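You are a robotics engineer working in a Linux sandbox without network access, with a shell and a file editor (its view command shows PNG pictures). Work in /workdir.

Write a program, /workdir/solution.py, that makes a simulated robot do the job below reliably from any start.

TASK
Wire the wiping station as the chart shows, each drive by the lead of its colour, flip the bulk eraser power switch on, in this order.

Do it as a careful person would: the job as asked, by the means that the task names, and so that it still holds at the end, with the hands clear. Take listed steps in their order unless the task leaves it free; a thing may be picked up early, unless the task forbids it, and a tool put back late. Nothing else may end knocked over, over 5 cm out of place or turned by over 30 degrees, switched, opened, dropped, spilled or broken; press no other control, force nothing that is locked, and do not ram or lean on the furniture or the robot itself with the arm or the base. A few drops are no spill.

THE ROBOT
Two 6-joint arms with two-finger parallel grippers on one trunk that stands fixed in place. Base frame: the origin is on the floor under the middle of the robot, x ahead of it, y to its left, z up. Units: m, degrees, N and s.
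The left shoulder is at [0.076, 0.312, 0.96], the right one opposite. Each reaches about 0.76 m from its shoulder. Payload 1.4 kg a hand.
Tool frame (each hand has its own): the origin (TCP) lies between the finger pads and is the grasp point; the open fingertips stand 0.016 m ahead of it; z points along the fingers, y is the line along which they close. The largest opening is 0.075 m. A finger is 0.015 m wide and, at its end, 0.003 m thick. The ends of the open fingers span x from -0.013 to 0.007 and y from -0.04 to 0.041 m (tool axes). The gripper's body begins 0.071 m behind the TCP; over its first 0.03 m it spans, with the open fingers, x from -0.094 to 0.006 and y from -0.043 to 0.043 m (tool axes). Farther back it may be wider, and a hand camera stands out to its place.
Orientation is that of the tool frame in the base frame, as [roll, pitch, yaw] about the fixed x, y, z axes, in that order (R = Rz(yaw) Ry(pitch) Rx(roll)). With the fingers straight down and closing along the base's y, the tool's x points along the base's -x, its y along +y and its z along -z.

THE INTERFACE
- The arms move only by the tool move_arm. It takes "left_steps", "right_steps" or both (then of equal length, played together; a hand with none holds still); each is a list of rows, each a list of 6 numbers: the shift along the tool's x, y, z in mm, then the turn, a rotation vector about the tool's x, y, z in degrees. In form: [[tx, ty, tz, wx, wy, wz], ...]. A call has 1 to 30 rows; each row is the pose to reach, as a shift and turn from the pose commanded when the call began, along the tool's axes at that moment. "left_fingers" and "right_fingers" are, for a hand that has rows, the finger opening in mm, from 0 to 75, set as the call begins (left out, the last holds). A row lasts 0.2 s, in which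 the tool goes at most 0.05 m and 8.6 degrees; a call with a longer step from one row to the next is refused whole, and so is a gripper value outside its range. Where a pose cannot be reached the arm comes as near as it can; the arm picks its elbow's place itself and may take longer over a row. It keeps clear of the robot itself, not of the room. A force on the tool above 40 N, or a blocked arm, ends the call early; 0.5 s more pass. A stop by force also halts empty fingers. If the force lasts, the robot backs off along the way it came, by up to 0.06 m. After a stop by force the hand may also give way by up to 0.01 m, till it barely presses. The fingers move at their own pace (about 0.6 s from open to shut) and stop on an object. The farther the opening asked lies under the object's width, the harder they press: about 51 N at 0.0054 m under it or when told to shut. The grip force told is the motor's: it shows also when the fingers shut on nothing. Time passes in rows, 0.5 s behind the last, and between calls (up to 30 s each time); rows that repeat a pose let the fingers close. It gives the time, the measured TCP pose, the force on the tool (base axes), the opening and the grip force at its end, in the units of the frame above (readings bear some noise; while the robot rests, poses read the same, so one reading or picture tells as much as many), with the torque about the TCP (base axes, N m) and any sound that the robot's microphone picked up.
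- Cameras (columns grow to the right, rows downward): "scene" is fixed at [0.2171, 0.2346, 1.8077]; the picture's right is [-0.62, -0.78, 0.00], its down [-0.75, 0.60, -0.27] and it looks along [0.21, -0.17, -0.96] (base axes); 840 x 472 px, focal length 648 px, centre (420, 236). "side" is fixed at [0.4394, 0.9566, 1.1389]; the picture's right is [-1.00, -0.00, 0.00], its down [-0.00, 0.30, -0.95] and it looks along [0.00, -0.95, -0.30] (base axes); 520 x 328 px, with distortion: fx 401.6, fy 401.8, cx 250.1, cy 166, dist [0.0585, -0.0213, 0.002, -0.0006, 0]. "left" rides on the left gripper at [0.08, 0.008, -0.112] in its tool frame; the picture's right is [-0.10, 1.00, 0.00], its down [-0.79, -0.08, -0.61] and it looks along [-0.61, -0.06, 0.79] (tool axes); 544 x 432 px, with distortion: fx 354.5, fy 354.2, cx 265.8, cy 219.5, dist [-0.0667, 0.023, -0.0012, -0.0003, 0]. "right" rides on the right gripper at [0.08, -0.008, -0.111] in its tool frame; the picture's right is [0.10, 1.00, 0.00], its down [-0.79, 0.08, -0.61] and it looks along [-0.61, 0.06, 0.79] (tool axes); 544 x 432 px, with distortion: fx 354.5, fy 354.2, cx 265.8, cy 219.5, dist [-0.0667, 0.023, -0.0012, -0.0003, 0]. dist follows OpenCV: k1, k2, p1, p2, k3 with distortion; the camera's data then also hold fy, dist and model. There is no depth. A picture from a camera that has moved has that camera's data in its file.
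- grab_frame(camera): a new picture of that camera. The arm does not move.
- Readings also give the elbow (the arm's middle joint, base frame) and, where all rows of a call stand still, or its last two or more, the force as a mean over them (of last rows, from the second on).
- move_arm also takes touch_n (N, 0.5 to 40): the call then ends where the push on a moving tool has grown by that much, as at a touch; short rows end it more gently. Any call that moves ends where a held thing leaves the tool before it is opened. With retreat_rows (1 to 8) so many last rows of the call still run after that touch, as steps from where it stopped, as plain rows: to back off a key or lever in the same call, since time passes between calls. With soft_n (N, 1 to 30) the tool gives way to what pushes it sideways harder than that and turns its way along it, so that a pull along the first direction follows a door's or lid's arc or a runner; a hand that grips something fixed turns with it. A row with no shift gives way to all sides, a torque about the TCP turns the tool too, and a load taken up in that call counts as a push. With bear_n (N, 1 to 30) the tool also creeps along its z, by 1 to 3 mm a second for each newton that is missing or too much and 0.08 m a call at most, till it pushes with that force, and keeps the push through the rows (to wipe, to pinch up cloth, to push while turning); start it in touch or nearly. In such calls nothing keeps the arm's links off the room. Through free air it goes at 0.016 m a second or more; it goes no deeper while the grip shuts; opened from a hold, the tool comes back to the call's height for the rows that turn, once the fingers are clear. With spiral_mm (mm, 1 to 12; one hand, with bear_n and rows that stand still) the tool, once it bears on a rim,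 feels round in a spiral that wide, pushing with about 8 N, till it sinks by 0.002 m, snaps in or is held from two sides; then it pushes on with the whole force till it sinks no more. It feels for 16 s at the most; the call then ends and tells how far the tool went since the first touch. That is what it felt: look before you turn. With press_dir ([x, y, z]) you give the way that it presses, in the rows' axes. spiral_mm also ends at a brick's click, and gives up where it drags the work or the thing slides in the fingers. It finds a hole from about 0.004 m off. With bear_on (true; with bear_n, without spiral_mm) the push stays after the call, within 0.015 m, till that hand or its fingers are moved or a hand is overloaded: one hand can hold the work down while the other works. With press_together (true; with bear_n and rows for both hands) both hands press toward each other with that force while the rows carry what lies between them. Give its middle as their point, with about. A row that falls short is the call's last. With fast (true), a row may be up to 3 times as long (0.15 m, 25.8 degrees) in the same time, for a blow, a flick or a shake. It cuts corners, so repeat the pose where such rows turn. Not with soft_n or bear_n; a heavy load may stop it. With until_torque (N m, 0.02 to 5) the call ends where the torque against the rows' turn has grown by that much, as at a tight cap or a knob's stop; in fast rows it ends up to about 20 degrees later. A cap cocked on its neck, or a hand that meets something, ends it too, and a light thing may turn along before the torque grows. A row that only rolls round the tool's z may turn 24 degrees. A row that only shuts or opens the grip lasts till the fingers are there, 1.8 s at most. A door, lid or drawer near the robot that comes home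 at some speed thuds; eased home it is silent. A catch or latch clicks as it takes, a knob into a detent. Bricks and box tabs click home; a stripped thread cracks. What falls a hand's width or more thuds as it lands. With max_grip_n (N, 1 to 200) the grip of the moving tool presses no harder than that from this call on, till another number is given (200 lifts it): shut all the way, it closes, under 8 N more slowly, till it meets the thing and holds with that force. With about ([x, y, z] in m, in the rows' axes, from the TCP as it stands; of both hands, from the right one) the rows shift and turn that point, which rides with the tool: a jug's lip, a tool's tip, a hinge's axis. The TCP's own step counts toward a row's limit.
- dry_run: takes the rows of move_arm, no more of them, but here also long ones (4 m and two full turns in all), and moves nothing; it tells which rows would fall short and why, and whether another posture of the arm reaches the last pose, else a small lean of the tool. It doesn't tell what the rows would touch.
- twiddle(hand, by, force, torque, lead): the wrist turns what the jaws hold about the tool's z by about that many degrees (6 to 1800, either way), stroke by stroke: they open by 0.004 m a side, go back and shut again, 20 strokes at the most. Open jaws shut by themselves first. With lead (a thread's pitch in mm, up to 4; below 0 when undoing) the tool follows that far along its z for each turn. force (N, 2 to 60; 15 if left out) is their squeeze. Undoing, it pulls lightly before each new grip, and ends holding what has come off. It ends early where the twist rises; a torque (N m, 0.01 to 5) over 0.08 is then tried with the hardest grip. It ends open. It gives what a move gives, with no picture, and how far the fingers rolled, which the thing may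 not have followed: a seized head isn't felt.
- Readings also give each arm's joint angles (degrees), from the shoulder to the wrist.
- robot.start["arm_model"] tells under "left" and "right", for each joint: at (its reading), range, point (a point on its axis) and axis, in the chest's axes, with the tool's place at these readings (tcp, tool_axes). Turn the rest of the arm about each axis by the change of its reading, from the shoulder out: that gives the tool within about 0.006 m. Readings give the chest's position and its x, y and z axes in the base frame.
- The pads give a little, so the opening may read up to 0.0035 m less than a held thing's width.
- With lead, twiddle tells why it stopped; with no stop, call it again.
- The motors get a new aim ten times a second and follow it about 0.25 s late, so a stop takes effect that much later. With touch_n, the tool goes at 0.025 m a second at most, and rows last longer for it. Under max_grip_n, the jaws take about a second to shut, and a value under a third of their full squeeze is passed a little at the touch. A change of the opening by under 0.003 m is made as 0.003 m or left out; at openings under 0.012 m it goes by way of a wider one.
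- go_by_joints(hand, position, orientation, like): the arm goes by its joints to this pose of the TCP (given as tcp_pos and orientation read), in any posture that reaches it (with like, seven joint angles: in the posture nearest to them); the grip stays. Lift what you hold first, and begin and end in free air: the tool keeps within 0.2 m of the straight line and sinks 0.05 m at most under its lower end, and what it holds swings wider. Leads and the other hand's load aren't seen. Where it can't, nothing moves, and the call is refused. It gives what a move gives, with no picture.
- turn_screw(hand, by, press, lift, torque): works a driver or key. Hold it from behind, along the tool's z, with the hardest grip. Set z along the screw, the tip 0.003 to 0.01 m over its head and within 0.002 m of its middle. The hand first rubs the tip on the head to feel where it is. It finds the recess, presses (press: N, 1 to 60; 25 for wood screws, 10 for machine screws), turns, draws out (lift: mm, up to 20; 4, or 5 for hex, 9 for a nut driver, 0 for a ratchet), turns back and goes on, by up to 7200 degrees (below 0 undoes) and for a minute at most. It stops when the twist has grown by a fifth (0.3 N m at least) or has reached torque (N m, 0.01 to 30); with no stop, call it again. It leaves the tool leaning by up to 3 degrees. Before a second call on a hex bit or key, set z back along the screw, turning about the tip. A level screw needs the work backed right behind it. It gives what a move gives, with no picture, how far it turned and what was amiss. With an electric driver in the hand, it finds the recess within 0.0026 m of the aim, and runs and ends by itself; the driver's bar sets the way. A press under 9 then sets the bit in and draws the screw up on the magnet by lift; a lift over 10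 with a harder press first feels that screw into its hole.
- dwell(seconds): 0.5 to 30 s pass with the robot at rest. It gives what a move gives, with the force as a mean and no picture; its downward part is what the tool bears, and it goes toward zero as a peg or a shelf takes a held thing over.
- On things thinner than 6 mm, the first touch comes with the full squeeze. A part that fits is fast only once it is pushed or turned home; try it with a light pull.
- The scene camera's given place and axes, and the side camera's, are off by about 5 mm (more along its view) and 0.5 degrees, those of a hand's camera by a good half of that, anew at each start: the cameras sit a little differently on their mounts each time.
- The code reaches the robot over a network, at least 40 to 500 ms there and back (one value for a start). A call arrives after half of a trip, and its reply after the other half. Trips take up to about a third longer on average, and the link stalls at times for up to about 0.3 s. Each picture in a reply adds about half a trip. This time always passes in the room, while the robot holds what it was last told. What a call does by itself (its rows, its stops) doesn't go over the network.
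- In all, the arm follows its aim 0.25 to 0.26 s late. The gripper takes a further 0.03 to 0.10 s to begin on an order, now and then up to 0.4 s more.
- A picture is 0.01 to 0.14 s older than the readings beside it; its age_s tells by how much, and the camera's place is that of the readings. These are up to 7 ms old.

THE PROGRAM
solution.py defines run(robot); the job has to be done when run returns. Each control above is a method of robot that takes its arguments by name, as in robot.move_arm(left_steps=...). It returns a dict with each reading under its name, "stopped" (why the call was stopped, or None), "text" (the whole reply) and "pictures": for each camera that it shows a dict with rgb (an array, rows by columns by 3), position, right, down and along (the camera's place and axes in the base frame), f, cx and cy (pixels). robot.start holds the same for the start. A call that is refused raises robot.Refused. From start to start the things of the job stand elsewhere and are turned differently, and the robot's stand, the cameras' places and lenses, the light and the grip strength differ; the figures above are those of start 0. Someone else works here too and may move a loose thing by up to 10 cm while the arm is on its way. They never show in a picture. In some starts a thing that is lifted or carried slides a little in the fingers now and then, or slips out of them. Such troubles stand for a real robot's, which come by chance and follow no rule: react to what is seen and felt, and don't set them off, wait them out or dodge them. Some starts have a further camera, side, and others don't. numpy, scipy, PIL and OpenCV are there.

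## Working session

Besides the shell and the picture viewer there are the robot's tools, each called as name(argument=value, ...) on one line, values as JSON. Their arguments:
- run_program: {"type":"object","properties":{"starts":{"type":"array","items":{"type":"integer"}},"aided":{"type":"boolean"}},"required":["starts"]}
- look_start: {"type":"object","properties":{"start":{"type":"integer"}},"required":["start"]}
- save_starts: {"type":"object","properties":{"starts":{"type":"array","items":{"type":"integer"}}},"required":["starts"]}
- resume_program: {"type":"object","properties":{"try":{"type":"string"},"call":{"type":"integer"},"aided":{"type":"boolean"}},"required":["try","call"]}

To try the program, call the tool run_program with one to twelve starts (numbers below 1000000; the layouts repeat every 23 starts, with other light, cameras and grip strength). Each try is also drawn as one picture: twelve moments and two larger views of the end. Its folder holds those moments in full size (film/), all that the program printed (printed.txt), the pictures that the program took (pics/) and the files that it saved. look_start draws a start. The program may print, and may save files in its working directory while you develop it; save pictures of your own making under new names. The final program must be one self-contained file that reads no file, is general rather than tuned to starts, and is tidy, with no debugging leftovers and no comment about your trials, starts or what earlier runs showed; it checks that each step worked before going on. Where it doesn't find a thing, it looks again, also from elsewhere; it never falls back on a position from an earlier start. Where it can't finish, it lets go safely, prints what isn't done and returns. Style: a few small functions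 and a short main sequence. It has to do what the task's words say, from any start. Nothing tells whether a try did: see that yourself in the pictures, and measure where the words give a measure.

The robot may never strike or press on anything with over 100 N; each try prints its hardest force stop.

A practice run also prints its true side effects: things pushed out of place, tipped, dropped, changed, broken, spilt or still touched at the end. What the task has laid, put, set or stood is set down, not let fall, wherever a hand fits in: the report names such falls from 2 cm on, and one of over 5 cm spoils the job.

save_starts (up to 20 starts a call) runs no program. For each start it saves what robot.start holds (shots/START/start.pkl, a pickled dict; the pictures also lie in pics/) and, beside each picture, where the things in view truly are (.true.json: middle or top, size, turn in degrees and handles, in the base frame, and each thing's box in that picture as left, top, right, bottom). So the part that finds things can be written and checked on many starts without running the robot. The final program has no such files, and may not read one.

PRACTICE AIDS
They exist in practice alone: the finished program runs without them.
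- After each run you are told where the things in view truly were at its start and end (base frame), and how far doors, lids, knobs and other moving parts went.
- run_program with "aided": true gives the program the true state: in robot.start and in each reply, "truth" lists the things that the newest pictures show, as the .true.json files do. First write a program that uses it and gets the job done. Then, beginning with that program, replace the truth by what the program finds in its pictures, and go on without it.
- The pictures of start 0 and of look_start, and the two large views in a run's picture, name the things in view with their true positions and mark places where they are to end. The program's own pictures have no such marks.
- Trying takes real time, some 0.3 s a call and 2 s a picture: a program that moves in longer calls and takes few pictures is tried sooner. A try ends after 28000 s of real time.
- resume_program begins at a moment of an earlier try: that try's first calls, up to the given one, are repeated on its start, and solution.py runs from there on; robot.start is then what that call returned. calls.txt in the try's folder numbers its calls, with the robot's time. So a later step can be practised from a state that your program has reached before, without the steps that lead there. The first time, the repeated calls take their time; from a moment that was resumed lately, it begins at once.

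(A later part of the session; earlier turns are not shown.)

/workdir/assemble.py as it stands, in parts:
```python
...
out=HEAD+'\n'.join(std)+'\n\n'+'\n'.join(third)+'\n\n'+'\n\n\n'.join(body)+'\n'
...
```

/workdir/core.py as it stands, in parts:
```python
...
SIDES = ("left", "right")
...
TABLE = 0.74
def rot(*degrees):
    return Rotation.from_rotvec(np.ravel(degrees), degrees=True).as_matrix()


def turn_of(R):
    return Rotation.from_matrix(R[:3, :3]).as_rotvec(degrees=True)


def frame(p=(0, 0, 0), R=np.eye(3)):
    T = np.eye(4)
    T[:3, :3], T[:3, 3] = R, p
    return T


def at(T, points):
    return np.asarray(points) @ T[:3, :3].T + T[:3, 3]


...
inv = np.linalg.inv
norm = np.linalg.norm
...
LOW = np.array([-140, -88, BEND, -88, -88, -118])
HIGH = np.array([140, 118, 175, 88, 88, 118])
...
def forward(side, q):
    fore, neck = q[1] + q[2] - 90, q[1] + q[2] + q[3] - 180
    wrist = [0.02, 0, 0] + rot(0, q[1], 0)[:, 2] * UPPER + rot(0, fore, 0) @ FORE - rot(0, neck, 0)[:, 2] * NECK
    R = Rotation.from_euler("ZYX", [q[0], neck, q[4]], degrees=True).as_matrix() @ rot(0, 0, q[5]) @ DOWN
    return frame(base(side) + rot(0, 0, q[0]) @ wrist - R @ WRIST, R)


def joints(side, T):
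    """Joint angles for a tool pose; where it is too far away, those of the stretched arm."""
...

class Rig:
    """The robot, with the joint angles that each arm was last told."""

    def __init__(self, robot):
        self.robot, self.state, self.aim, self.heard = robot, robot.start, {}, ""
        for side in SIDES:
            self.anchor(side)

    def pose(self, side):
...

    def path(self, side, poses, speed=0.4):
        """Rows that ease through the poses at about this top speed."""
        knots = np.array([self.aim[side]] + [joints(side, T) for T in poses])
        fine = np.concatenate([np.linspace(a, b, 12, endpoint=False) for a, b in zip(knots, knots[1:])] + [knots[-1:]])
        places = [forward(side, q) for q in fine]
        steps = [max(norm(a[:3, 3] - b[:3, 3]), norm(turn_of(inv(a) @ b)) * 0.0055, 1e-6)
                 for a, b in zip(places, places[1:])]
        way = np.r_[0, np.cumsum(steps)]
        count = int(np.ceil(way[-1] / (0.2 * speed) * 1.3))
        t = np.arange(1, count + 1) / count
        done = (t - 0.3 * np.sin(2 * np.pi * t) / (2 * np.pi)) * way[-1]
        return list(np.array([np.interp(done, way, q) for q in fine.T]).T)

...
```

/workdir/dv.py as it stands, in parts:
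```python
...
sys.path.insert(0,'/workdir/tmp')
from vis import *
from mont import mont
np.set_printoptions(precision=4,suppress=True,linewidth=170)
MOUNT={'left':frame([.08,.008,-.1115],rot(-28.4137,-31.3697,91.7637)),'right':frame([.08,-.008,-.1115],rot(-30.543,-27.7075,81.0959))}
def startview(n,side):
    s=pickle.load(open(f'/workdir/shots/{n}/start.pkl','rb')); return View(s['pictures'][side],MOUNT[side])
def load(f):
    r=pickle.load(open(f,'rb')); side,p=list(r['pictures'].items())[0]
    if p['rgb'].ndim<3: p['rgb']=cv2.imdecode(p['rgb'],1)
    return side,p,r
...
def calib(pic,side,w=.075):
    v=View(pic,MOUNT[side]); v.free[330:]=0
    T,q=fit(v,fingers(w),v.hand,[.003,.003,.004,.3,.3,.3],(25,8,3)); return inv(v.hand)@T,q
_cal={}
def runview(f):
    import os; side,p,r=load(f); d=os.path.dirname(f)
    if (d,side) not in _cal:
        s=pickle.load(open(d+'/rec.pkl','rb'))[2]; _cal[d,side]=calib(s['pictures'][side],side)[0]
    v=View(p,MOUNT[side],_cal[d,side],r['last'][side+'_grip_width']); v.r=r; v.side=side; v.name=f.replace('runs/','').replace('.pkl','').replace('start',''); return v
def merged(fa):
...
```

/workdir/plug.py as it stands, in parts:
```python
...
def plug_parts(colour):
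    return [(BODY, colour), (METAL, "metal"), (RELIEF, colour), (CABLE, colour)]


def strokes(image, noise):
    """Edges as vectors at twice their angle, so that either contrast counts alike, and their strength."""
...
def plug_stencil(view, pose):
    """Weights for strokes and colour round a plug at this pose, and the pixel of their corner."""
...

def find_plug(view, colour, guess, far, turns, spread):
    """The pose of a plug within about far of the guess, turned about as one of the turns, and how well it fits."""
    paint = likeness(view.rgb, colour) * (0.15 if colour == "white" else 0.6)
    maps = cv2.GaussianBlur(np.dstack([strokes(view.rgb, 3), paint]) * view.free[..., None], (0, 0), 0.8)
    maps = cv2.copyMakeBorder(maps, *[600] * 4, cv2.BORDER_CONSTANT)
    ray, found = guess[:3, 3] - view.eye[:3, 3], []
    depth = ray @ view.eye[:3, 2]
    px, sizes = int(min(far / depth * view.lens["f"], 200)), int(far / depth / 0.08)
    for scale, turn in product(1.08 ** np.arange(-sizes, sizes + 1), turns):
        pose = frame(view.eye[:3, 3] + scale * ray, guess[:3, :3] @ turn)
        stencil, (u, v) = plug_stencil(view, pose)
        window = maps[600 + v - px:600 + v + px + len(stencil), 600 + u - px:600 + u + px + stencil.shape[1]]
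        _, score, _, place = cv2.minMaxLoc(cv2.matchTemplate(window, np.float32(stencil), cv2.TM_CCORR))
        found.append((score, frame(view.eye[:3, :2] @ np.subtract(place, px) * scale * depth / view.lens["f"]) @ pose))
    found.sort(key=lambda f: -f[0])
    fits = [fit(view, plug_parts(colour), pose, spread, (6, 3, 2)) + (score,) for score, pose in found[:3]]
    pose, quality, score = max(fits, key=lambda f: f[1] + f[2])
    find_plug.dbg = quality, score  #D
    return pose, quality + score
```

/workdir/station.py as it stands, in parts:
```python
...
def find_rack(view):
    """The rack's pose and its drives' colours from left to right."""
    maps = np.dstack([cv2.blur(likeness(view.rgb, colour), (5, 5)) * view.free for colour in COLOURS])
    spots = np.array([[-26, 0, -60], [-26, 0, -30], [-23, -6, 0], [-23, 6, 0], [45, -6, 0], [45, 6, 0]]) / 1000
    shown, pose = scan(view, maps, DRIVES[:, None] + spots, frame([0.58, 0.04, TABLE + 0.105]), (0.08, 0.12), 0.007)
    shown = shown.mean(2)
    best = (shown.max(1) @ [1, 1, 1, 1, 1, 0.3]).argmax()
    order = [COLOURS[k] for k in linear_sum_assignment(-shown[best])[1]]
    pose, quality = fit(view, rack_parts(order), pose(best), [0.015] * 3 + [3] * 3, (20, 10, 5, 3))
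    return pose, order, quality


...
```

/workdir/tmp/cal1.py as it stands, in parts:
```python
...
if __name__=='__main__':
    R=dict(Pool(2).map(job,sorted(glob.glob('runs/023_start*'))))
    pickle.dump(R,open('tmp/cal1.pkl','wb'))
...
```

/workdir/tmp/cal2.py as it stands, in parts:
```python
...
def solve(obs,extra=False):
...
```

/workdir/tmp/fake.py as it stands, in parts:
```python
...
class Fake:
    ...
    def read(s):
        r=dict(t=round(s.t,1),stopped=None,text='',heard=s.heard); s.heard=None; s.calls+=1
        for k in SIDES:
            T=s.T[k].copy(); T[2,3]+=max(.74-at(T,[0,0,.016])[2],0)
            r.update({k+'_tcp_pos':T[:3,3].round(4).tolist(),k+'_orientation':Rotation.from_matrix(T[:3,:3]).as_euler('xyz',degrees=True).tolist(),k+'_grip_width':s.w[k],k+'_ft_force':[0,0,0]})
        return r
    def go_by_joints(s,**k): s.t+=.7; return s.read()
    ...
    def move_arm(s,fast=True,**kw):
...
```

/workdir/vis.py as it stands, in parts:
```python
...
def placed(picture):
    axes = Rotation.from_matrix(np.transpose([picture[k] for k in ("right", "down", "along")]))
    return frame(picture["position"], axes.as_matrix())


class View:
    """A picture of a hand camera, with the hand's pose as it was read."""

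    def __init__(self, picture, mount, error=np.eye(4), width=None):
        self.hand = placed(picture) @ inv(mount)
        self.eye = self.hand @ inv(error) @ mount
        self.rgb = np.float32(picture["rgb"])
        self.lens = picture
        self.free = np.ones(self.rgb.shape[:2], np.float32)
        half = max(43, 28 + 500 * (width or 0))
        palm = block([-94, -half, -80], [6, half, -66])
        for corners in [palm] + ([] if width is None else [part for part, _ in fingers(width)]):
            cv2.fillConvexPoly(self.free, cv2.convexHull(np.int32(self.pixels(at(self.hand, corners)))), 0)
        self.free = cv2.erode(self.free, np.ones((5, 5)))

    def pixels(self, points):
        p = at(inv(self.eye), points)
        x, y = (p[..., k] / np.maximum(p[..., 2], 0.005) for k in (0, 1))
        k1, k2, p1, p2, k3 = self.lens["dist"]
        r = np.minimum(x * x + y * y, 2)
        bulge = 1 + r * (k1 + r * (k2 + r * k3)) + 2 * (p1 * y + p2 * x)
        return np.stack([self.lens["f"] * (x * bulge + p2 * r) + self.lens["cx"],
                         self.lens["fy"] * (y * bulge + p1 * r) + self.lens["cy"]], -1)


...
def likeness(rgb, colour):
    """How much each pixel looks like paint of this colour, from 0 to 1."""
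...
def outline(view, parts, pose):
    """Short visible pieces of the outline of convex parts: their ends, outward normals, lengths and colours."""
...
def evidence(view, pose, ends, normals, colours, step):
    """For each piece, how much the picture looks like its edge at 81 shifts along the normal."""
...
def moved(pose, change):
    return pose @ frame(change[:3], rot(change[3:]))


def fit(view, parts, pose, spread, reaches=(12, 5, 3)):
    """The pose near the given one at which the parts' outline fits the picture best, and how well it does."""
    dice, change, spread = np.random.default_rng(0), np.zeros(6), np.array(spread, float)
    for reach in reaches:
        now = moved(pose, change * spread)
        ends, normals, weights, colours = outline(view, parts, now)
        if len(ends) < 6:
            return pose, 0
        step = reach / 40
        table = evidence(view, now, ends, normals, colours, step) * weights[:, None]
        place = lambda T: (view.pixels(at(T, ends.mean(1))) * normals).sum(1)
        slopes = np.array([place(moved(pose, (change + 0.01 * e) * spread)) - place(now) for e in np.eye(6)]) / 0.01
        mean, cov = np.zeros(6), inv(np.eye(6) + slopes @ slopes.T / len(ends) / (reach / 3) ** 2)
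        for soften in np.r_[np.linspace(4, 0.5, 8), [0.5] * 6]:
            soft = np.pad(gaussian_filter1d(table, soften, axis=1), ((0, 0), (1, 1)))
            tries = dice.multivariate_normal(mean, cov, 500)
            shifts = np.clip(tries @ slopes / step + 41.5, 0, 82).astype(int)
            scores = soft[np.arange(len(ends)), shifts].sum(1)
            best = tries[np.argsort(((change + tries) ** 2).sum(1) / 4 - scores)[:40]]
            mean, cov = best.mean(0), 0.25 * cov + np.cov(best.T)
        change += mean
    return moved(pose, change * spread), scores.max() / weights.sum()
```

View /workdir/tmp/a.png

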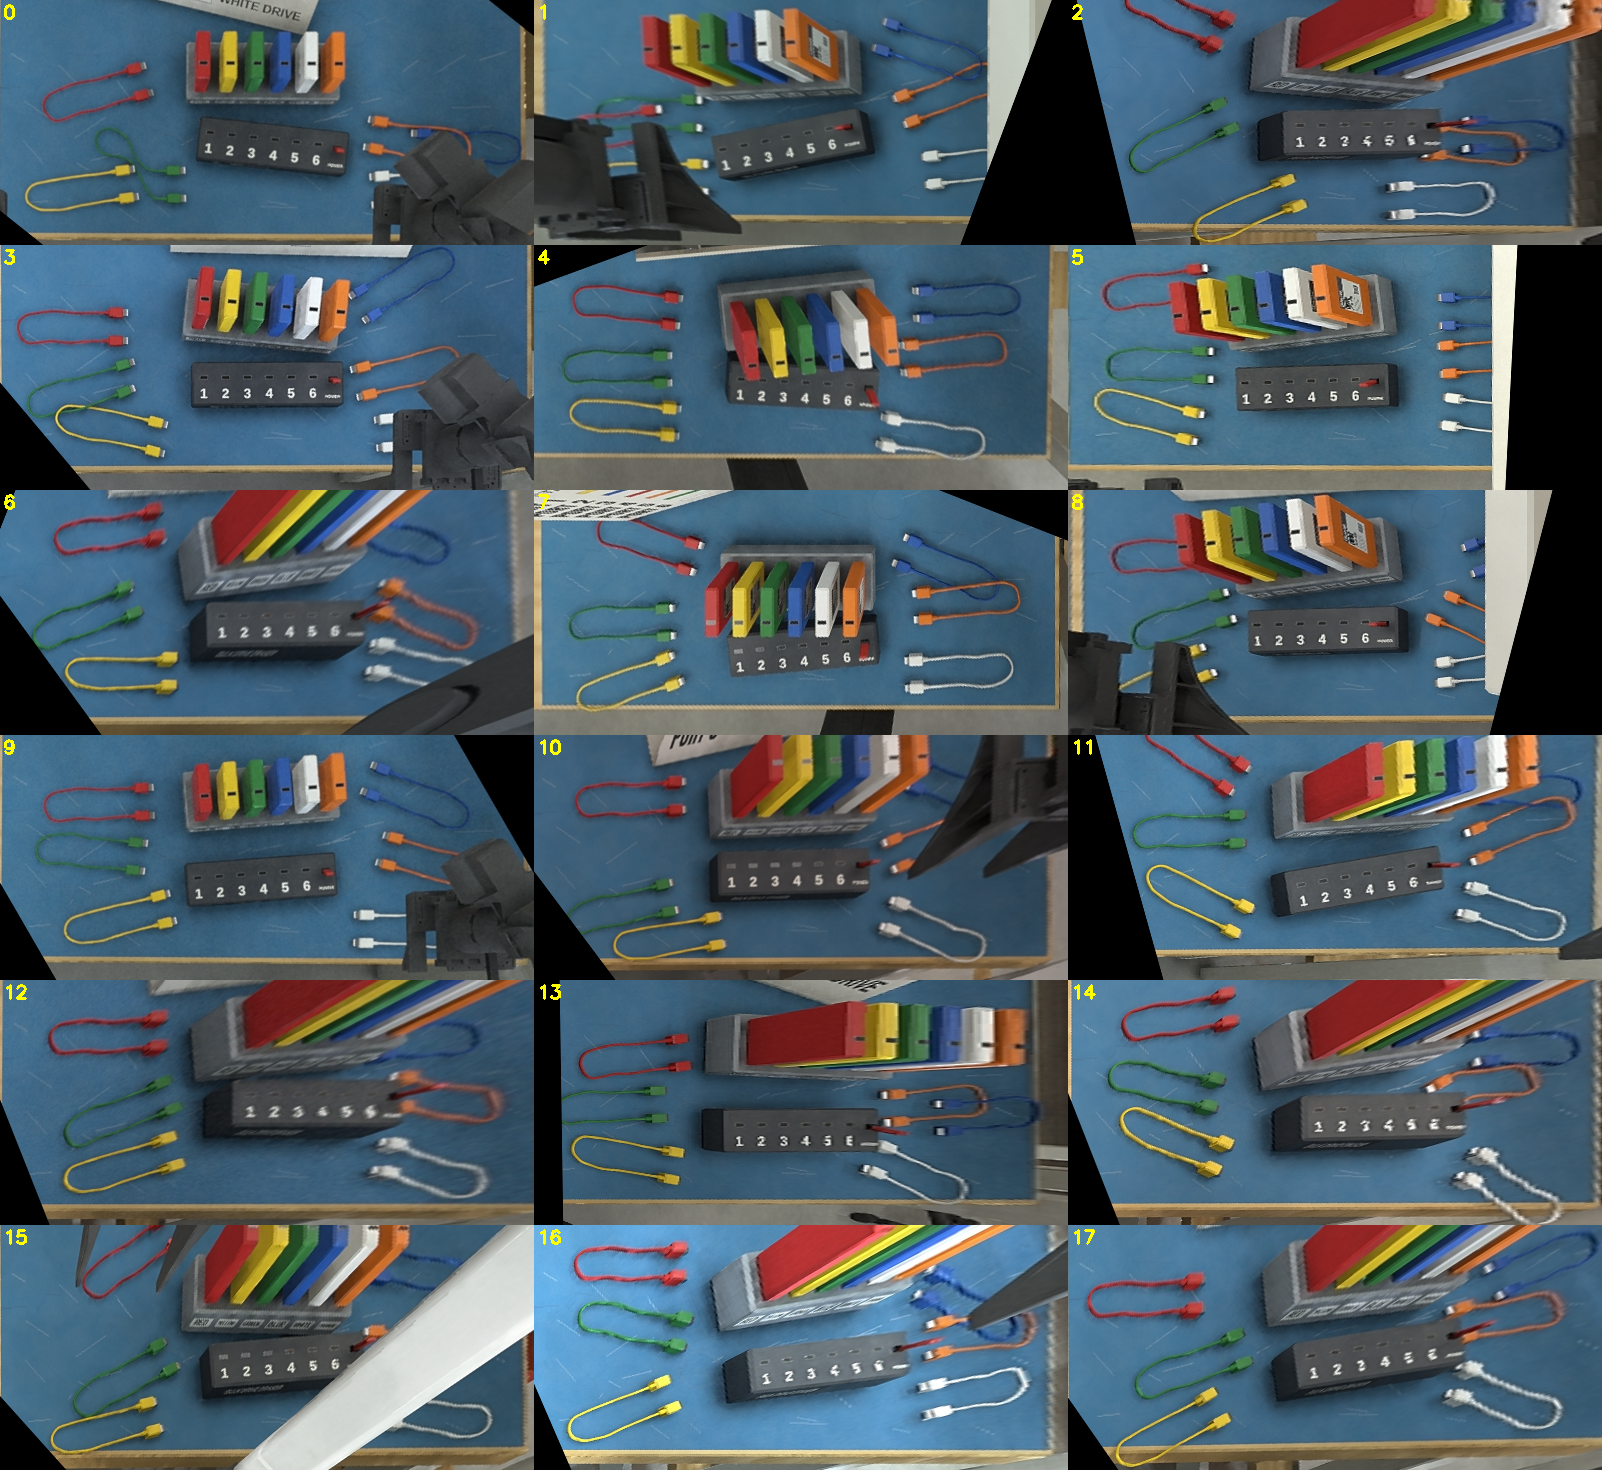

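```bash
cd /workdir
mkdir -p old; cp core.py vis.py station.py leads.py plug.py chart.py job.py devx.py dv.py old/; cat leads.py chart.py assemble.py tmp/fake.py
```

```text
from station import *
from collections import namedtuple
from scipy.spatial import cKDTree

MAT = np.array([76, 126, 156])
PAINTS = {"red": (200, 50, 52), "orange": (235, 130, 55), "yellow": (230, 205, 65), "green": (62, 140, 78),
          "blue": (60, 100, 190), "white": (225, 228, 228)}
FINGERTIP = np.array([0, 0, 0.016])
HAND = np.array([[x, s * y, z] for x, y, z in ((-94, 43, -71), (-60, 50, -60), (-25, 25, -10), (6, 20, 15), (100, 30, -110))
                 for s in (-1, 0, 1)]) / 1000


def disc(size):
    return cv2.getStructuringElement(cv2.MORPH_ELLIPSE, (size, size))


def opened(mask, size):
    return cv2.morphologyEx(np.uint8(mask), cv2.MORPH_OPEN, disc(size), borderValue=0)


def table_map(view, middle, far):
    """Points of the table in steps of 1 mm, and the number of the lead colour at each (0: mat, -1: anything else)."""
    points = sheet((-far, -far), (far, far)) + middle
    pixels = view.pixels(points)
    rgb = sample(view.rgb, pixels) * (sample(view.free, pixels) > 0.99)[..., None]
    rgb *= MAT / np.median(np.r_[rgb[rgb[..., 2] > 1.25 * rgb[..., 0] + 5], [MAT]], 0)
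    known = [(s * MAT, 0) for s in np.linspace(0.45, 1.25, 9)] + [(np.full(3, grey), -1) for grey in range(0, 160, 25)]
    known += [(s * (a * np.array(PAINTS[colour]) + (1 - a) * MAT), k + 1) for k, colour in enumerate(COLOURS)
              for a in (1.15, 1, 0.8, 0.6) for s in (0.7, 0.85, 1, 1.15)]
    weigh = np.float32([[0.2, 0.2, 0.2], [0.7, -0.7, 0], [0.4, 0.4, -0.8]]).T
    shades = np.float32([shade for shade, _ in known]) @ weigh
    labels = np.array([label for _, label in known])[(rgb @ weigh @ shades.T - (shades ** 2).sum(1) / 2).argmax(2)]
    bare, mat = np.argwhere(opened(labels == 0, 15)), np.zeros(labels.shape, np.uint8)
    if len(bare):
        cv2.fillConvexPoly(mat, cv2.convexHull(np.int32(bare[:, ::-1])), 1)
    table_map.dbg = rgb  #D
    return points, np.where(mat > cv2.dilate(opened(labels != 0, 35), disc(9)), labels, -1)


def cable_spots(labels, colour):
    """Places on a cable: the pixel, the heading away from the nearer plug, the way to that plug and the room beside it."""
    mask, taken = opened(labels == COLOURS.index(colour) + 1, 2), np.argwhere(opened(labels != 0, 2))
    wide, reached, way = cv2.dilate(mask, disc(5)), cv2.dilate(opened(mask, 11), disc(17)), np.full(mask.shape, 0.02)
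    for _ in range(70):
        way += 0.002 * (1 - reached)
        reached |= cv2.dilate(reached, disc(5)) & wide
    own = np.argwhere(mask)
    for pixel in own[way[mask > 0] > 0.035][::16]:
        piece = own[norm(own - pixel, axis=1) < 12]
        offsets = piece - piece.mean(0)
        sizes, axes = np.linalg.eigh(offsets.T @ offsets / len(piece))
        if sizes[0] > 4 or sizes[1] < 30:
            continue
        along = axes[:, 1] * (1 if offsets @ axes[:, 1] @ way[tuple(piece.T)] > 0 else -1)
        aside, ahead = abs((taken - piece.mean(0)) @ axes).T
        room = aside[(ahead < 16) & (aside > 4.5 + ahead / 4)].min(initial=40)
        yield tuple(np.int32(piece.mean(0).round())), np.degrees(np.arctan2(*along[::-1])), way[tuple(pixel)], room / 1000


def breaks(labels, colour):
    """How often a lead is cut by what lies on it."""
    mask = opened(labels == COLOURS.index(colour) + 1, 2)
    pieces = cv2.connectedComponents(mask | cv2.dilate(opened(labels < 0, 15), disc(9)))[1]
    return (np.bincount(pieces[mask > 0], minlength=1) > 170).sum() - 1


def clearance(T, rack, hub):
    """How far the hand stays from the rack, the hub and the chart behind them."""
    hand = at(T, HAND)
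    gaps = [max(0.63, T[0, 3] + 0.05) + 0.3 * (hand[:, 2] - TABLE) - hand[:, 0]]
    for pose, low, high in zip((rack, hub), ([-37, -134, -105], [-50, -149, -30]), ([52, 134, 0], [26, 116, 25])):
        inside = at(inv(pose), hand) * 1000
        gaps.append(norm(inside - inside.clip(low, high), axis=1) / 1000)
    return np.min(gaps)


Pinch = namedtuple("Pinch", "colour pose way room lead")


def plan_pinch(side, view, middle, colours, rack, hub):
    """The best pinch: just behind a plug that lies on the camera's side, or else anywhere (its way is None)."""
    points, labels = table_map(view, middle, 0.25)
    plans = []
    for colour in colours:
        covered = 5 * breaks(labels, colour)
        for pixel, heading, way, room in cable_spots(labels, colour):
            cost = covered + 500 * max(0.02 - room, 0) + 5 * points[pixel][0]
            for off, lean, flip in product(range(-40, 41, 10), range(0, 41, 10), (0, 180)):
                good = 0.05 < way < 0.105 and not flip
                plans.append((cost + (off / 30) ** 2 + lean / 60 + (20 * abs(way - 0.08) if good else 8),
                              colour, pixel, heading + off + flip, lean, way if good else None, room))
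    for cost, colour, pixel, heading, lean, way, room in sorted(plans, key=lambda plan: plan[0])[:6000]:
        T = tool(points[pixel] - [0, 0, 0.003], heading, lean) @ frame([-0.004 if lean else 0, 0, -0.016])
        if clearance(T, rack, hub) > 0.012 and all(slack(side, up(T, dz)) > 8 for dz in (0, -0.03, 0.07)):
            plan_pinch.dbg = cost, heading, lean, labels, points  #D
            return Pinch(colour, T, way, room, points[labels == COLOURS.index(colour) + 1])


def aim_pinch(view, plan):
    """The planned pose put right over the cable; None if the lead does not lie there any more."""
    spot = at(plan.pose, FINGERTIP)
    points, labels = table_map(view, spot + [0, 0, 0.003], 0.14)
    cable = points[opened(labels == COLOURS.index(plan.colour) + 1, 2) > 0]
    if len(cable) < 100 or np.percentile(cKDTree(plan.lead[:, :2]).query(cable[:, :2])[0], 80) > 0.025:
        return None
    nearest = cable[norm(cable - spot, axis=1).argmin()]
    shift = (cable[norm(cable - nearest, axis=1) < 0.007].mean(0) - spot) * [1, 1, 0]
    return frame(shift) @ plan.pose if norm(shift) < 0.025 else None
from station import *


def chart_icons(rgb, colour):
    """The middles of the patches of this colour that have an icon's shape and lie on white paper."""
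    count, numbers, sizes, middles = cv2.connectedComponentsWithStats(np.uint8(likeness(rgb, colour) > 0.5))
    paper = likeness(rgb, "white")
    for number in np.flatnonzero((sizes[:, 4] > 200) & (sizes[:, 4] < 2000) & (sizes[:, 2] > 1.5 * sizes[:, 3])):
        grown = [cv2.dilate(np.uint8(numbers == number), np.ones((k, k))) for k in (5, 9)]
        if paper[grown[1] > grown[0]].mean() > 0.7:
            yield (*middles[number], COLOURS.index(colour))


def read_chart(view):
    """The colours of ports 1 to 6, or None. White has a gap in the column, or the end that is not under the title."""
    board = sheet((-0.45, -0.4), (0, 0.55), 0.0015)[..., [2, 1, 0]] * [1, 1, -1] + [0.8, 0, 0.68]
    rgb = sample(view.rgb, view.pixels(board))
    rgb = 200 * rgb / (cv2.morphologyEx(cv2.blur(rgb, (3, 3)), cv2.MORPH_CLOSE, np.ones((15, 75))) + 5)
    read_chart.dbg = rgb, None  #D
    for icons in product(*[chart_icons(rgb, colour) for colour in HUES]):
        icons = np.array(sorted(icons, key=lambda icon: icon[1]))
        steps = np.diff(icons[:, :2], axis=0)
        step = np.median(steps, 0)
        wide = steps[:, 1] > 1.5 * step[1]
        if wide.sum() > 1 or norm(steps / (1 + wide[:, None]) - step, axis=1).max() > 0.45 * step[1]:
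            continue
        letters = lambda place: abs(np.diff(cv2.getRectSubPix(rgb.max(2), (int(2 * step[1]), int(step[1])), tuple(place)))).mean(1).max()
        titled = letters(icons[0, :2] - step) > 0.55 * letters(icons[0, :2] - [2.5 * step[1], 0])
        read_chart.dbg = rgb, np.array([letters(icons[0, :2] - step), letters(icons[-1, :2] + 1.15 * step)]) / letters(icons[0, :2] - [2.5 * step[1], 0])  #D
        order = [COLOURS[int(k)] for k in icons[:, 2]]
        order.insert(wide.argmax() + 1 if wide.any() else 5 * titled, "white")
        return order
"""assemble.py dbg|clean [extra.py] -> solution.py"""
import sys,re
HEAD='"""Wires the wiping station as its chart shows, then flips the eraser\'s power switch on."""\n'
mode=sys.argv[1]; head=[]; body=[]
for m in ('core','vis','station','leads','plug','chart','job'):
    L=[]
    for l in open(m+'.py').read().split('\n'):
        if re.match(r'from (core|vis|station|leads|plug|chart) import',l): continue
        if re.match(r'(from|import) ',l): head.append(l); continue
        if l.endswith('#D') and mode=='clean': continue
        L.append(l)
    body.append('\n'.join(L).strip('\n'))
std=sorted(l for l in set(head) if re.search('collections|contextlib|itertools',l)); third=sorted(set(head)-set(std),key=lambda l:(l[0]=='f',l))
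out=HEAD+'\n'.join(std)+'\n\n'+'\n'.join(third)+'\n\n'+'\n\n\n'.join(body)+'\n'
if mode!='clean': out+='\n'+open('devx.py').read()
for f in sys.argv[2:]: out+='\n'+open(f).read()
open('solution.py','w').write(out); print(len(out.split('\n')),'lines')
"""kinematic dry run of solution.py with canned pictures and stubbed close-up vision: fake.py src slip_rate seed"""
import sys,os,pickle,glob,traceback; sys.path.insert(0,'/workdir'); os.environ['FAKE']='1'
import solution as M
from solution import *
SRC=sys.argv[1] if len(sys.argv)>1 else '4'; RATE=float(sys.argv[2]) if len(sys.argv)>2 else 0; dice=np.random.default_rng(int(sys.argv[3]) if len(sys.argv)>3 else 1)
class Fake:
    class Refused(Exception): pass
    def __init__(s):
        s.start=pickle.load(open(f'/workdir/runs/019_start{SRC}/rec.pkl','rb'))[2]; s.t=0; s.w={k:.075 for k in SIDES}; s.heard=None; s.k=0; s.calls=s.pics=0
        s.T={k:frame(s.start[k+'_tcp_pos'],Rotation.from_euler('xyz',s.start[k+'_orientation'],degrees=True).as_matrix()) for k in SIDES}
        s.mount={k:inv(s.T[k])@M.placed(s.start['pictures'][k]) for k in SIDES}
    def read(s):
        r=dict(t=round(s.t,1),stopped=None,text='',heard=s.heard); s.heard=None; s.calls+=1
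        for k in SIDES:
            T=s.T[k].copy(); T[2,3]+=max(.74-at(T,[0,0,.016])[2],0)
            r.update({k+'_tcp_pos':T[:3,3].round(4).tolist(),k+'_orientation':Rotation.from_matrix(T[:3,:3]).as_euler('xyz',degrees=True).tolist(),k+'_grip_width':s.w[k],k+'_ft_force':[0,0,0]})
        return r
    def go_by_joints(s,**k): s.t+=.7; return s.read()
    def dwell(s,seconds): s.t+=seconds; return s.read()
    def move_arm(s,fast=True,**kw):
        where=' < '.join(f.name+':'+str(f.lineno) for f in traceback.extract_stack()[::-1] if f.name not in('move_arm','call','play','move','grip','together','<module>'))[:70]
        for k in SIDES:
            if k+'_steps' in kw:
                rows=np.array(kw[k+'_steps']); assert 1<=len(rows)<=30 and np.isfinite(rows).all(),where
                P=[s.T[k]]+[s.T[k]@frame(r[:3]/1000,rot(r[3:])) for r in rows]
                big=max(norm(turn_of(inv(a)@b)) for a,b in zip(P,P[1:]))
                assert all(norm(a[:3,3]-b[:3,3])<.15 for a,b in zip(P,P[1:])) and big<25.8,where
                if big>22: print('BIG TURN',k,round(big,1),where)
                m=min(slack(k,T) for T in P)
                if m<5: print('LOW SLACK',k,round(m,1),where)
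                s.T[k]=P[-1]
                if 'seat' in where and dice.random()>8*RATE: s.heard='snap'
            if k+'_fingers' in kw: s.w[k]=kw[k+'_fingers']/1000 or (.002 if s.T[k][2,3]<.77 and 'pinch' in where else .016 if where.startswith(('catch','unplug','grip_higher')) and dice.random()>8*RATE else 0)
            if s.w[k] in(.016,.002) and dice.random()<RATE: s.w[k]=0
        s.t+=.6+.2*len(rows); return s.read()
    def grab_frame(s,camera):
        s.pics+=1; s.t+=.3
        if camera=='scene': return dict(pictures={})
        f=[f.name for f in traceback.extract_stack()]; tag='survey' if 'survey' in f or 'switch_on' in f else 'over'
        if tag=='survey' and s.T[camera][2,3]>1.03: tag='chart'
        d=SRC if tag!='over' else {'left':'4','right':'5'}[camera]
        g=sorted(glob.glob(f'/workdir/runs/019_start{d}/p*_{camera[0]}{tag}{"A" if s.w[camera]<.03 else "B"}.pkl')) or glob.glob(f'/workdir/runs/019_start4/p*_{camera[0]}{tag}B.pkl')
        p=dict(pickle.load(open(g[0],'rb'))['pictures'][camera])
        if not('survey' in f or 'look_past_fingers' in f):
            C=s.T[camera]@s.mount[camera]; p.update(position=C[:3,3],right=C[:3,0],down=C[:3,1],along=C[:3,2])
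        return dict(pictures={camera:p})
def find_hanging(view,colour,guess,far):
    if far>.03 and np.allclose(guess[:3,:3],np.eye(3)): return frame(guess[:3,3]+dice.normal(0,.01,3),rot(0,0,dice.uniform(0,180))),2*(dice.random()>10*RATE)
    return guess.copy(),2
M.find_hanging=find_hanging; M.find_held=lambda v:M.HELD@frame([0,0,.001]); M.find_plug.dbg=(1,1); M.aim_pinch=lambda v,p:p.pose
M.Station.refit=lambda *a:None; M.Station.dbg=0
M.Plugging.miss=lambda p:np.array([.004,0,-.0045 if getattr(p,'dragged',0) else 0]); _db=M.Plugging.draw_back
def db(p): _db(p); p.dragged=1
M.Plugging.draw_back=db
if os.path.exists('/workdir/tmp/fake_extra.py'): exec(open('/workdir/tmp/fake_extra.py').read())
os.makedirs('/tmp/fake_start'+SRC,exist_ok=True); os.chdir('/tmp/fake_start'+SRC)
f=Fake(); M.run(f); print('t',f.t,'calls',f.calls,'pics',f.pics)
os.system('rm -rf /tmp/fake_start'+SRC)
```

```bash
cd /workdir; python3 - <<'E'
import re
def sub(f,a,b,n=1):
    s=open(f).read(); assert s.count(a)>=1,(f,a); open(f,'w').write(s.replace(a,b) if n==0 else s.replace(a,b,n))
# core
s=open('core.py').read()
i=s.index('class Rig:'); j=s.index('    def path(self')
s=s[:i]+'''def read_pose(state, side):
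    return frame(state[side + "_tcp_pos"], Rotation.from_euler("xyz", state[side + "_orientation"], degrees=True).as_matrix())


class Rig:
    """The robot, with how far its joints lie off their readings, and the joint angles that each arm was last told."""

    def __init__(self, robot):
        self.robot, self.state, self.aim, self.heard = robot, robot.start, {}, ""
        self.offset = {side: np.zeros(6) for side in SIDES}
        for side in SIDES:
            self.anchor(side)

    def corrected(self, side, T):
        return forward(side, joints(side, T) + self.offset[side])

    def pose(self, side):
        return self.corrected(side, read_pose(self.state, side))

    def aimed(self, side):
        return forward(side, self.aim[side])

    def width(self, side):
        return self.state[side + "_grip_width"]

    def anchor(self, side):
        """Tells the arm to be where it is, so that its aim is known."""
        self.aim[side] = joints(side, self.pose(side))
        with suppress(self.robot.Refused):
            self.state = self.robot.go_by_joints(hand=side, position=self.state[side + "_tcp_pos"],
                                                 orientation=self.state[side + "_orientation"])

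    def steps(self, side, rows):
        """The arm's own form of rows of joint angles, of which the last becomes its aim."""
        told = np.clip(np.array(rows) - self.offset[side], LOW + [1, 1, 3, 1, 1, 1], HIGH - 1)
        begin, self.aim[side] = forward(side, self.aim[side] - self.offset[side]), told[-1] + self.offset[side]
        return [np.r_[S[:3, 3] * 1000, turn_of(S)].tolist() for S in (inv(begin) @ forward(side, q) for q in told)]

    def play(self, paths, fingers=None):
        """Runs rows of joint angles for one or both arms; False if the robot stopped early."""
        count = max(map(len, paths.values()))
        for first in range(0, count, 30):
            call = {side + "_fingers": mm for side, mm in (fingers or {}).items() if first == 0}
            for side, path in paths.items():
                call[side + "_steps"] = self.steps(side, (list(path) + [path[-1]] * count)[first:min(first + 30, count)])
            try:
                self.state = self.robot.move_arm(fast=True, **call)
            except self.robot.Refused:
                self.state = dict(self.state, stopped="refused", heard=None)
            self.heard += str(self.state.get("heard") or "")
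            if self.state["stopped"] or "out of reach" in self.state["text"]:
                for side in paths:
                    self.anchor(side)
                return False
        return True

'''+s[j:]
open('core.py','w').write(s)
# vis
sub('vis.py','''    """A picture of a hand camera, with the hand's pose as it was read."""

    def __init__(self, picture, mount, error=np.eye(4), width=None):
        self.hand = placed(picture) @ inv(mount)
        self.eye = self.hand @ inv(error) @ mount
''','''    """A picture of a hand camera, with the poses of hand and camera, and what the gripper leaves free of it."""

    def __init__(self, picture, hand, mount, width=None):
        self.hand, self.eye = hand, hand @ mount
''')
s=open('vis.py').read(); i=s.index('def fit(')
s=s[:i]+'''def fit(views, parts, pose, spread, reaches=(12, 5, 3)):
    """The pose near the given one at which the parts' outline fits the pictures best, and how well it does."""
    dice, change, spread = np.random.default_rng(0), np.zeros(6), np.array(spread, float)
    for reach in reaches:
        now, step = moved(pose, change * spread), reach / 40
        pieces = [(view, *outline(view, parts, now)) for view in views]
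        if min(len(ends) for _, ends, *_ in pieces) < 6:
            return pose, 0
        weights = np.concatenate([lengths for *_, lengths, _ in pieces])
        table = np.concatenate([evidence(view, now, ends, normals, colours, step) for view, ends, normals, _, colours in pieces])
        place = lambda T: np.concatenate([(view.pixels(at(T, ends.mean(1))) * normals).sum(1) for view, ends, normals, *_ in pieces])
        slopes = (np.array([place(moved(pose, (change + 0.01 * e) * spread)) for e in np.eye(6)]) - place(now)) / 0.01
        mean, cov = np.zeros(6), inv(np.eye(6) + slopes @ slopes.T / len(table) / (reach / 3) ** 2)
        for soften in np.r_[np.linspace(4, 0.5, 8), [0.5] * 6]:
            soft = np.pad(gaussian_filter1d(table * weights[:, None], soften, axis=1), ((0, 0), (1, 1)))
            tries = dice.multivariate_normal(mean, cov, 500)
            shifts = np.clip(tries @ slopes / step + 41.5, 0, 82).astype(int)
            scores = soft[np.arange(len(table)), shifts].sum(1)
            best = tries[np.argsort(((change + tries) ** 2).sum(1) / 4 - scores)[:40]]
            mean, cov = best.mean(0), 0.25 * cov + np.cov(best.T)
        change += mean
    return moved(pose, change * spread), scores.max() / weights.sum()
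'''
open('vis.py','w').write(s)
sub('station.py','fit(view, rack_parts','fit([view], rack_parts')
sub('station.py','from vis import *','from vis import *\nfrom scipy.optimize import least_squares')
open('station.py','a').write('''

def calibrate(sights):
    """Both arms' joint offsets, the rack's pose and the worst misfit, from joint readings with hand poses in the rack's axes."""
    unpack = lambda x: (dict(zip(SIDES, x[:12].reshape(2, 6))), frame(x[12:15] / 100 + [0.58, 0.04, TABLE + 0.104], rot(0, 0, x[15])))

    def misfits(x):
        offsets, rack = unpack(x)
        errors = [inv(forward(side, q + offsets[side])) @ rack @ hand for side, q, hand in sights]
        doubts = np.tile([1.5, 0.5, 0.8, 1.8, 1.5, 2.7], 2)
        return np.r_[np.ravel([np.r_[E[:3, 3] / 0.002, turn_of(E) / 0.4] for E in errors]), x[:12] / doubts, x[14] / 0.5]

    best = least_squares(misfits, np.zeros(16))
    return *unpack(best.x), abs(best.fun).max()
''')
# plug
s=open('plug.py').read(); i=s.index('def find_plug(')
s=s[:i]+'''def plug_maps(view, colour):
    paint = likeness(view.rgb, colour) * (0.15 if colour == "white" else 0.6)
    maps = cv2.GaussianBlur(np.dstack([strokes(view.rgb, 3), paint]) * view.free[..., None], (0, 0), 0.8)
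    return cv2.copyMakeBorder(maps, *[600] * 4, cv2.BORDER_CONSTANT)


def match_plug(view, maps, pose, px):
    """How well a plug of this pose shows within px pixels of its place, and the pose shifted there."""
    stencil, (u, v) = plug_stencil(view, pose)
    window = maps[600 + v - px:600 + v + px + len(stencil), 600 + u - px:600 + u + px + stencil.shape[1]]
    _, score, _, place = cv2.minMaxLoc(cv2.matchTemplate(window, np.float32(stencil), cv2.TM_CCORR))
    depth = at(inv(view.eye), pose[:3, 3])[2]
    return score, frame(view.eye[:3, :2] @ np.subtract(place, px) * depth / view.lens["f"]) @ pose


def find_plug(view, colour, guess, far, tilt):
    """The pose of a hanging plug within about far (m) and tilt (degrees) of the guess, and how well it fits."""
    maps, eye = plug_maps(view, colour), view.eye[:3, 3]
    ray = guess[:3, 3] - eye
    px, sizes = int(min(far / norm(ray) * view.lens["f"], 200)), int(far / norm(ray) / 0.08)
    heading = np.degrees(np.arctan2(ray[1], ray[0]))
    roll = np.degrees(np.arctan2(*(rot(0, 0, -heading) @ guess[:3, 2])[1:] * [-1, 1]))
    tries = product(1.08 ** np.arange(-sizes, sizes + 1), roll + np.arange(-tilt, tilt + 1, 7), (0, 45, 90, 135))
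    poses = [frame(eye + scale * ray, rot(0, 0, heading) @ rot(a, 0, 0) @ rot(0, 0, b)) for scale, a, b in tries]
    found = sorted((match_plug(view, maps, pose, px) for pose in poses), key=lambda match: -match[0])
    fits = [fit([view], plug_parts(colour), pose, [0.008] * 3 + [5, 5, 20], (6, 3, 2)) + (score,) for score, pose in found[:3]]
    pose, quality, score = max(fits, key=lambda f: f[1] + f[2])
    find_plug.dbg = quality, score  #D
    return pose, quality + score


def cross_plug(views, poses, colour):
    """The pose of a plug that was found in two views, and how far their rays miss each other."""
    eyes = [view.eye[:3, 3] for view in views]
    rays = [(pose[:3, 3] - eye) / norm(pose[:3, 3] - eye) for pose, eye in zip(poses, eyes)]
    across = [np.eye(3) - np.outer(ray, ray) for ray in rays]
    middle = np.linalg.solve(sum(across), sum(A @ eye for A, eye in zip(across, eyes)))
    axis = np.cross(*[np.cross(ray, pose[:3, 2]) for ray, pose in zip(rays, poses)])
    upright = frame(middle, Rotation.align_vectors([axis * np.sign(axis[2])], [[0, 0, 1]])[0].as_matrix())
    misses, views = [A @ (middle - eye) for A, eye in zip(across, eyes)], [copy(view) for view in views]
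    for view, miss in zip(views, misses):
        view.eye = frame(miss) @ view.eye
    maps, turned = [plug_maps(view, colour) for view in views], [moved(upright, [0] * 5 + [yaw]) for yaw in range(0, 180, 12)]
    scores = [sum(match_plug(view, m, pose, 2)[0] for view, m in zip(views, maps)) / 2 for pose in turned]
    fits = [fit(views, plug_parts(colour), turned[k], [0.002] * 3 + [3, 3, 10], (4, 2, 2)) + (scores[k],) for k in np.argsort(scores)[-3:]]
    cross_plug.dbg = fits, scores  #D
    return max(fits, key=lambda f: f[1] + f[2])[0], norm(misses[0] - misses[1])
'''
s=s.replace('from station import *','from station import *\nfrom copy import copy')
open('plug.py','w').write(s)
sub('assemble.py',"'collections|contextlib|itertools'","'collections|contextlib|copy|itertools'")
# dv
s=open('dv.py').read()
s=s.replace("return View(s['pictures'][side],MOUNT[side])","p=s['pictures'][side]; return View(p,placed(p)@inv(MOUNT[side]),MOUNT[side])")
s=s.replace("v=View(pic,MOUNT[side]); v.free","v=View(pic,placed(pic)@inv(MOUNT[side]),MOUNT[side]); v.free").replace("T,q=fit(v,fingers","T,q=fit([v],fingers")
s=s.replace("    v=View(p,MOUNT[side],_cal[d,side],r['last'][side+'_grip_width']);","    H=placed(p)@inv(MOUNT[side]); H=forward(side,joints(side,H)+offsets(d)[side]*(int(f.split('/')[-1][1:4])>offsets(d).get('n',0)))\n    v=View(p,H,inv(_cal[d,side])@MOUNT[side],r['last'][side+'_grip_width']);")
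s=s.replace("_cal={}","""_cal={}
def offsets(d):
    if d not in _cal:
        f=glob.glob(d+'/c*_cal.pkl'); C=pickle.load(open('/workdir/tmp/CAL.pkl','rb'))
        _cal[d]=dict(pickle.load(open(f[0],'rb'))[0]['offset'],n=int(f[0][-11:-8])) if f else C[d][0] if d in C else {s:np.zeros(6) for s in SIDES}
    return _cal[d]""")
open('dv.py','w').write(s)
E
cat > tmp/t2.py <<'E'
import sys; sys.path.insert(0,'/workdir')
from dv import *
from plug import *
from multiprocessing import Pool
def job(d):
    fs=sorted(glob.glob(d+'/p*.pkl')); out=[]; grp=[]
    for f in fs+['']:
        if 'spot' in f: grp.append(f); continue
        if len(grp)>1:
            V=[runview(g) for g in grp]; hd=lambda v:np.degrees(np.arctan2(v.eye[1,2],v.eye[0,2]))
            tr=lambda v:[t for t in v.r['truth'] if 'plug' in t['name'] and .82<t['centre'][2]<.95 and t['centre'][0]<.46]
            V=[v for v in V if tr(v)]
            P=[(abs(hd(a)-hd(b)),a,b) for a in V for b in V if a.name<b.name and norm(np.subtract(tr(a)[0]['centre'],tr(b)[0]['centre']))<.003]
            if P:
                base,a,b=max(P,key=lambda p:p[0])
                if base>20:
                    t=tr(b)[0]; col=t['name'].split()[0]; t0=time.time()
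                    S=[find_plug(v,col,frame(t['centre']),.04,49) for v in (a,b)]; t1=time.time()
                    T,miss=cross_plug([a,b],[s[0] for s in S],col)
                    out.append(f"{a.name[4:]} {b.name[-10:]} {col} base {base:.0f} q {S[0][1]:.2f} {S[1][1]:.2f} miss {miss*1000:.1f} err {((T[:3,3]-t['centre'])*1000).round(0)} dyaw {(np.degrees(np.arctan2(T[1,1],T[0,1]))-t['yaw']+90)%180-90:.0f} tilt {np.degrees(np.arccos(T[2,2])):.0f}/{t['tilt']} pitch {np.degrees(T[2,0]):.0f} t {t1-t0:.1f} {time.time()-t1:.1f}")
        grp=[]
    return out
for o in Pool(2).map(job,sorted(glob.glob('runs/023_start*'))): print(*o,sep='\n')
E
time python3 tmp/t2.py
```

```text
0/p129_rspot p131_rspot green base 25 q 2.05 2.01 miss 1.3 err [ 6.  5. -3.] dyaw 3 tilt 20/21 pitch 0 t 3.4 0.3
0/p154_rspot p158_rspot green base 24 q 2.03 2.12 miss 0.5 err [ 4.  4. -3.] dyaw 3 tilt 20/20 pitch 1 t 3.4 0.3
1/p053_rspot p057_rspot white base 40 q 1.87 1.93 miss 1.3 err [ -0. -13.  -1.] dyaw -2 tilt 14/14 pitch 5 t 3.1 0.3
1/p070_rspot p072_rspot white base 36 q 1.94 1.97 miss 0.8 err [ -1. -17.   1.] dyaw -2 tilt 14/14 pitch 5 t 3.2 0.3
1/p104_rspot p108_rspot white base 80 q 1.77 1.70 miss 4.6 err [ -0. -13.  -1.] dyaw -4 tilt 13/13 pitch 4 t 3.1 0.3
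1/p130_rspot p134_rspot white base 25 q 1.84 1.79 miss 0.8 err [ 1. -3. -8.] dyaw -4 tilt 13/13 pitch 5 t 3.2 0.3
1/p154_rspot p158_rspot white base 72 q 1.86 1.89 miss 2.3 err [ -1. -14.  -1.] dyaw -4 tilt 13/13 pitch 5 t 4.4 0.3

13/p045_lspot p049_lspot blue base 25 q 1.73 1.84 miss 0.8 err [-2. -9. -2.] dyaw 2 tilt 4/4 pitch -0 t 3.5 0.3
13/p080_rspot p084_rspot blue base 25 q 1.73 1.98 miss 4.6 err [ -6. -19.   4.] dyaw -53 tilt 5/6 pitch -3 t 4.6 0.3
13/p128_rspot p134_rspot blue base 27 q 1.75 1.82 miss 4.2 err [ -6. -16.   5.] dyaw 8 tilt 6/6 pitch 3 t 4.6 0.4
13/p166_rspot p170_rspot blue base 34 q 1.81 1.93 miss 0.4 err [-3. -9.  1.] dyaw 4 tilt 6/6 pitch 3 t 4.6 0.3
2/p034_rspot p036_rspot yellow base 21 q 1.54 1.70 miss 0.5 err [-10.  12.   1.] dyaw 1 tilt 3/4 pitch -1 t 5.4 0.3
2/p044_rspot p054_rspot yellow base 27 q 1.49 1.58 miss 0.9 err [-6. 16. -1.] dyaw -1 tilt 4/4 pitch -3 t 3.5 0.3
2/p064_rspot p068_rspot yellow base 25 q 1.59 1.69 miss 0.6 err [-11.  13.   0.] dyaw 2 tilt 3/4 pitch -1 t 5.1 0.3
2/p099_lspot p103_lspot yellow base 29 q 2.16 2.21 miss 0.6 err [-10.  13.  -1.] dyaw 3 tilt 7/7 pitch 1 t 4.6 0.3
7/p058_rspot p060_rspot white base 23 q 1.89 1.70 miss 1.1 err [ -2. -17.   1.] dyaw -2 tilt 7/8 pitch 2 t 3.8 0.3


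real	0m39.372s
user	1m8.889s
sys	0m1.066s
```

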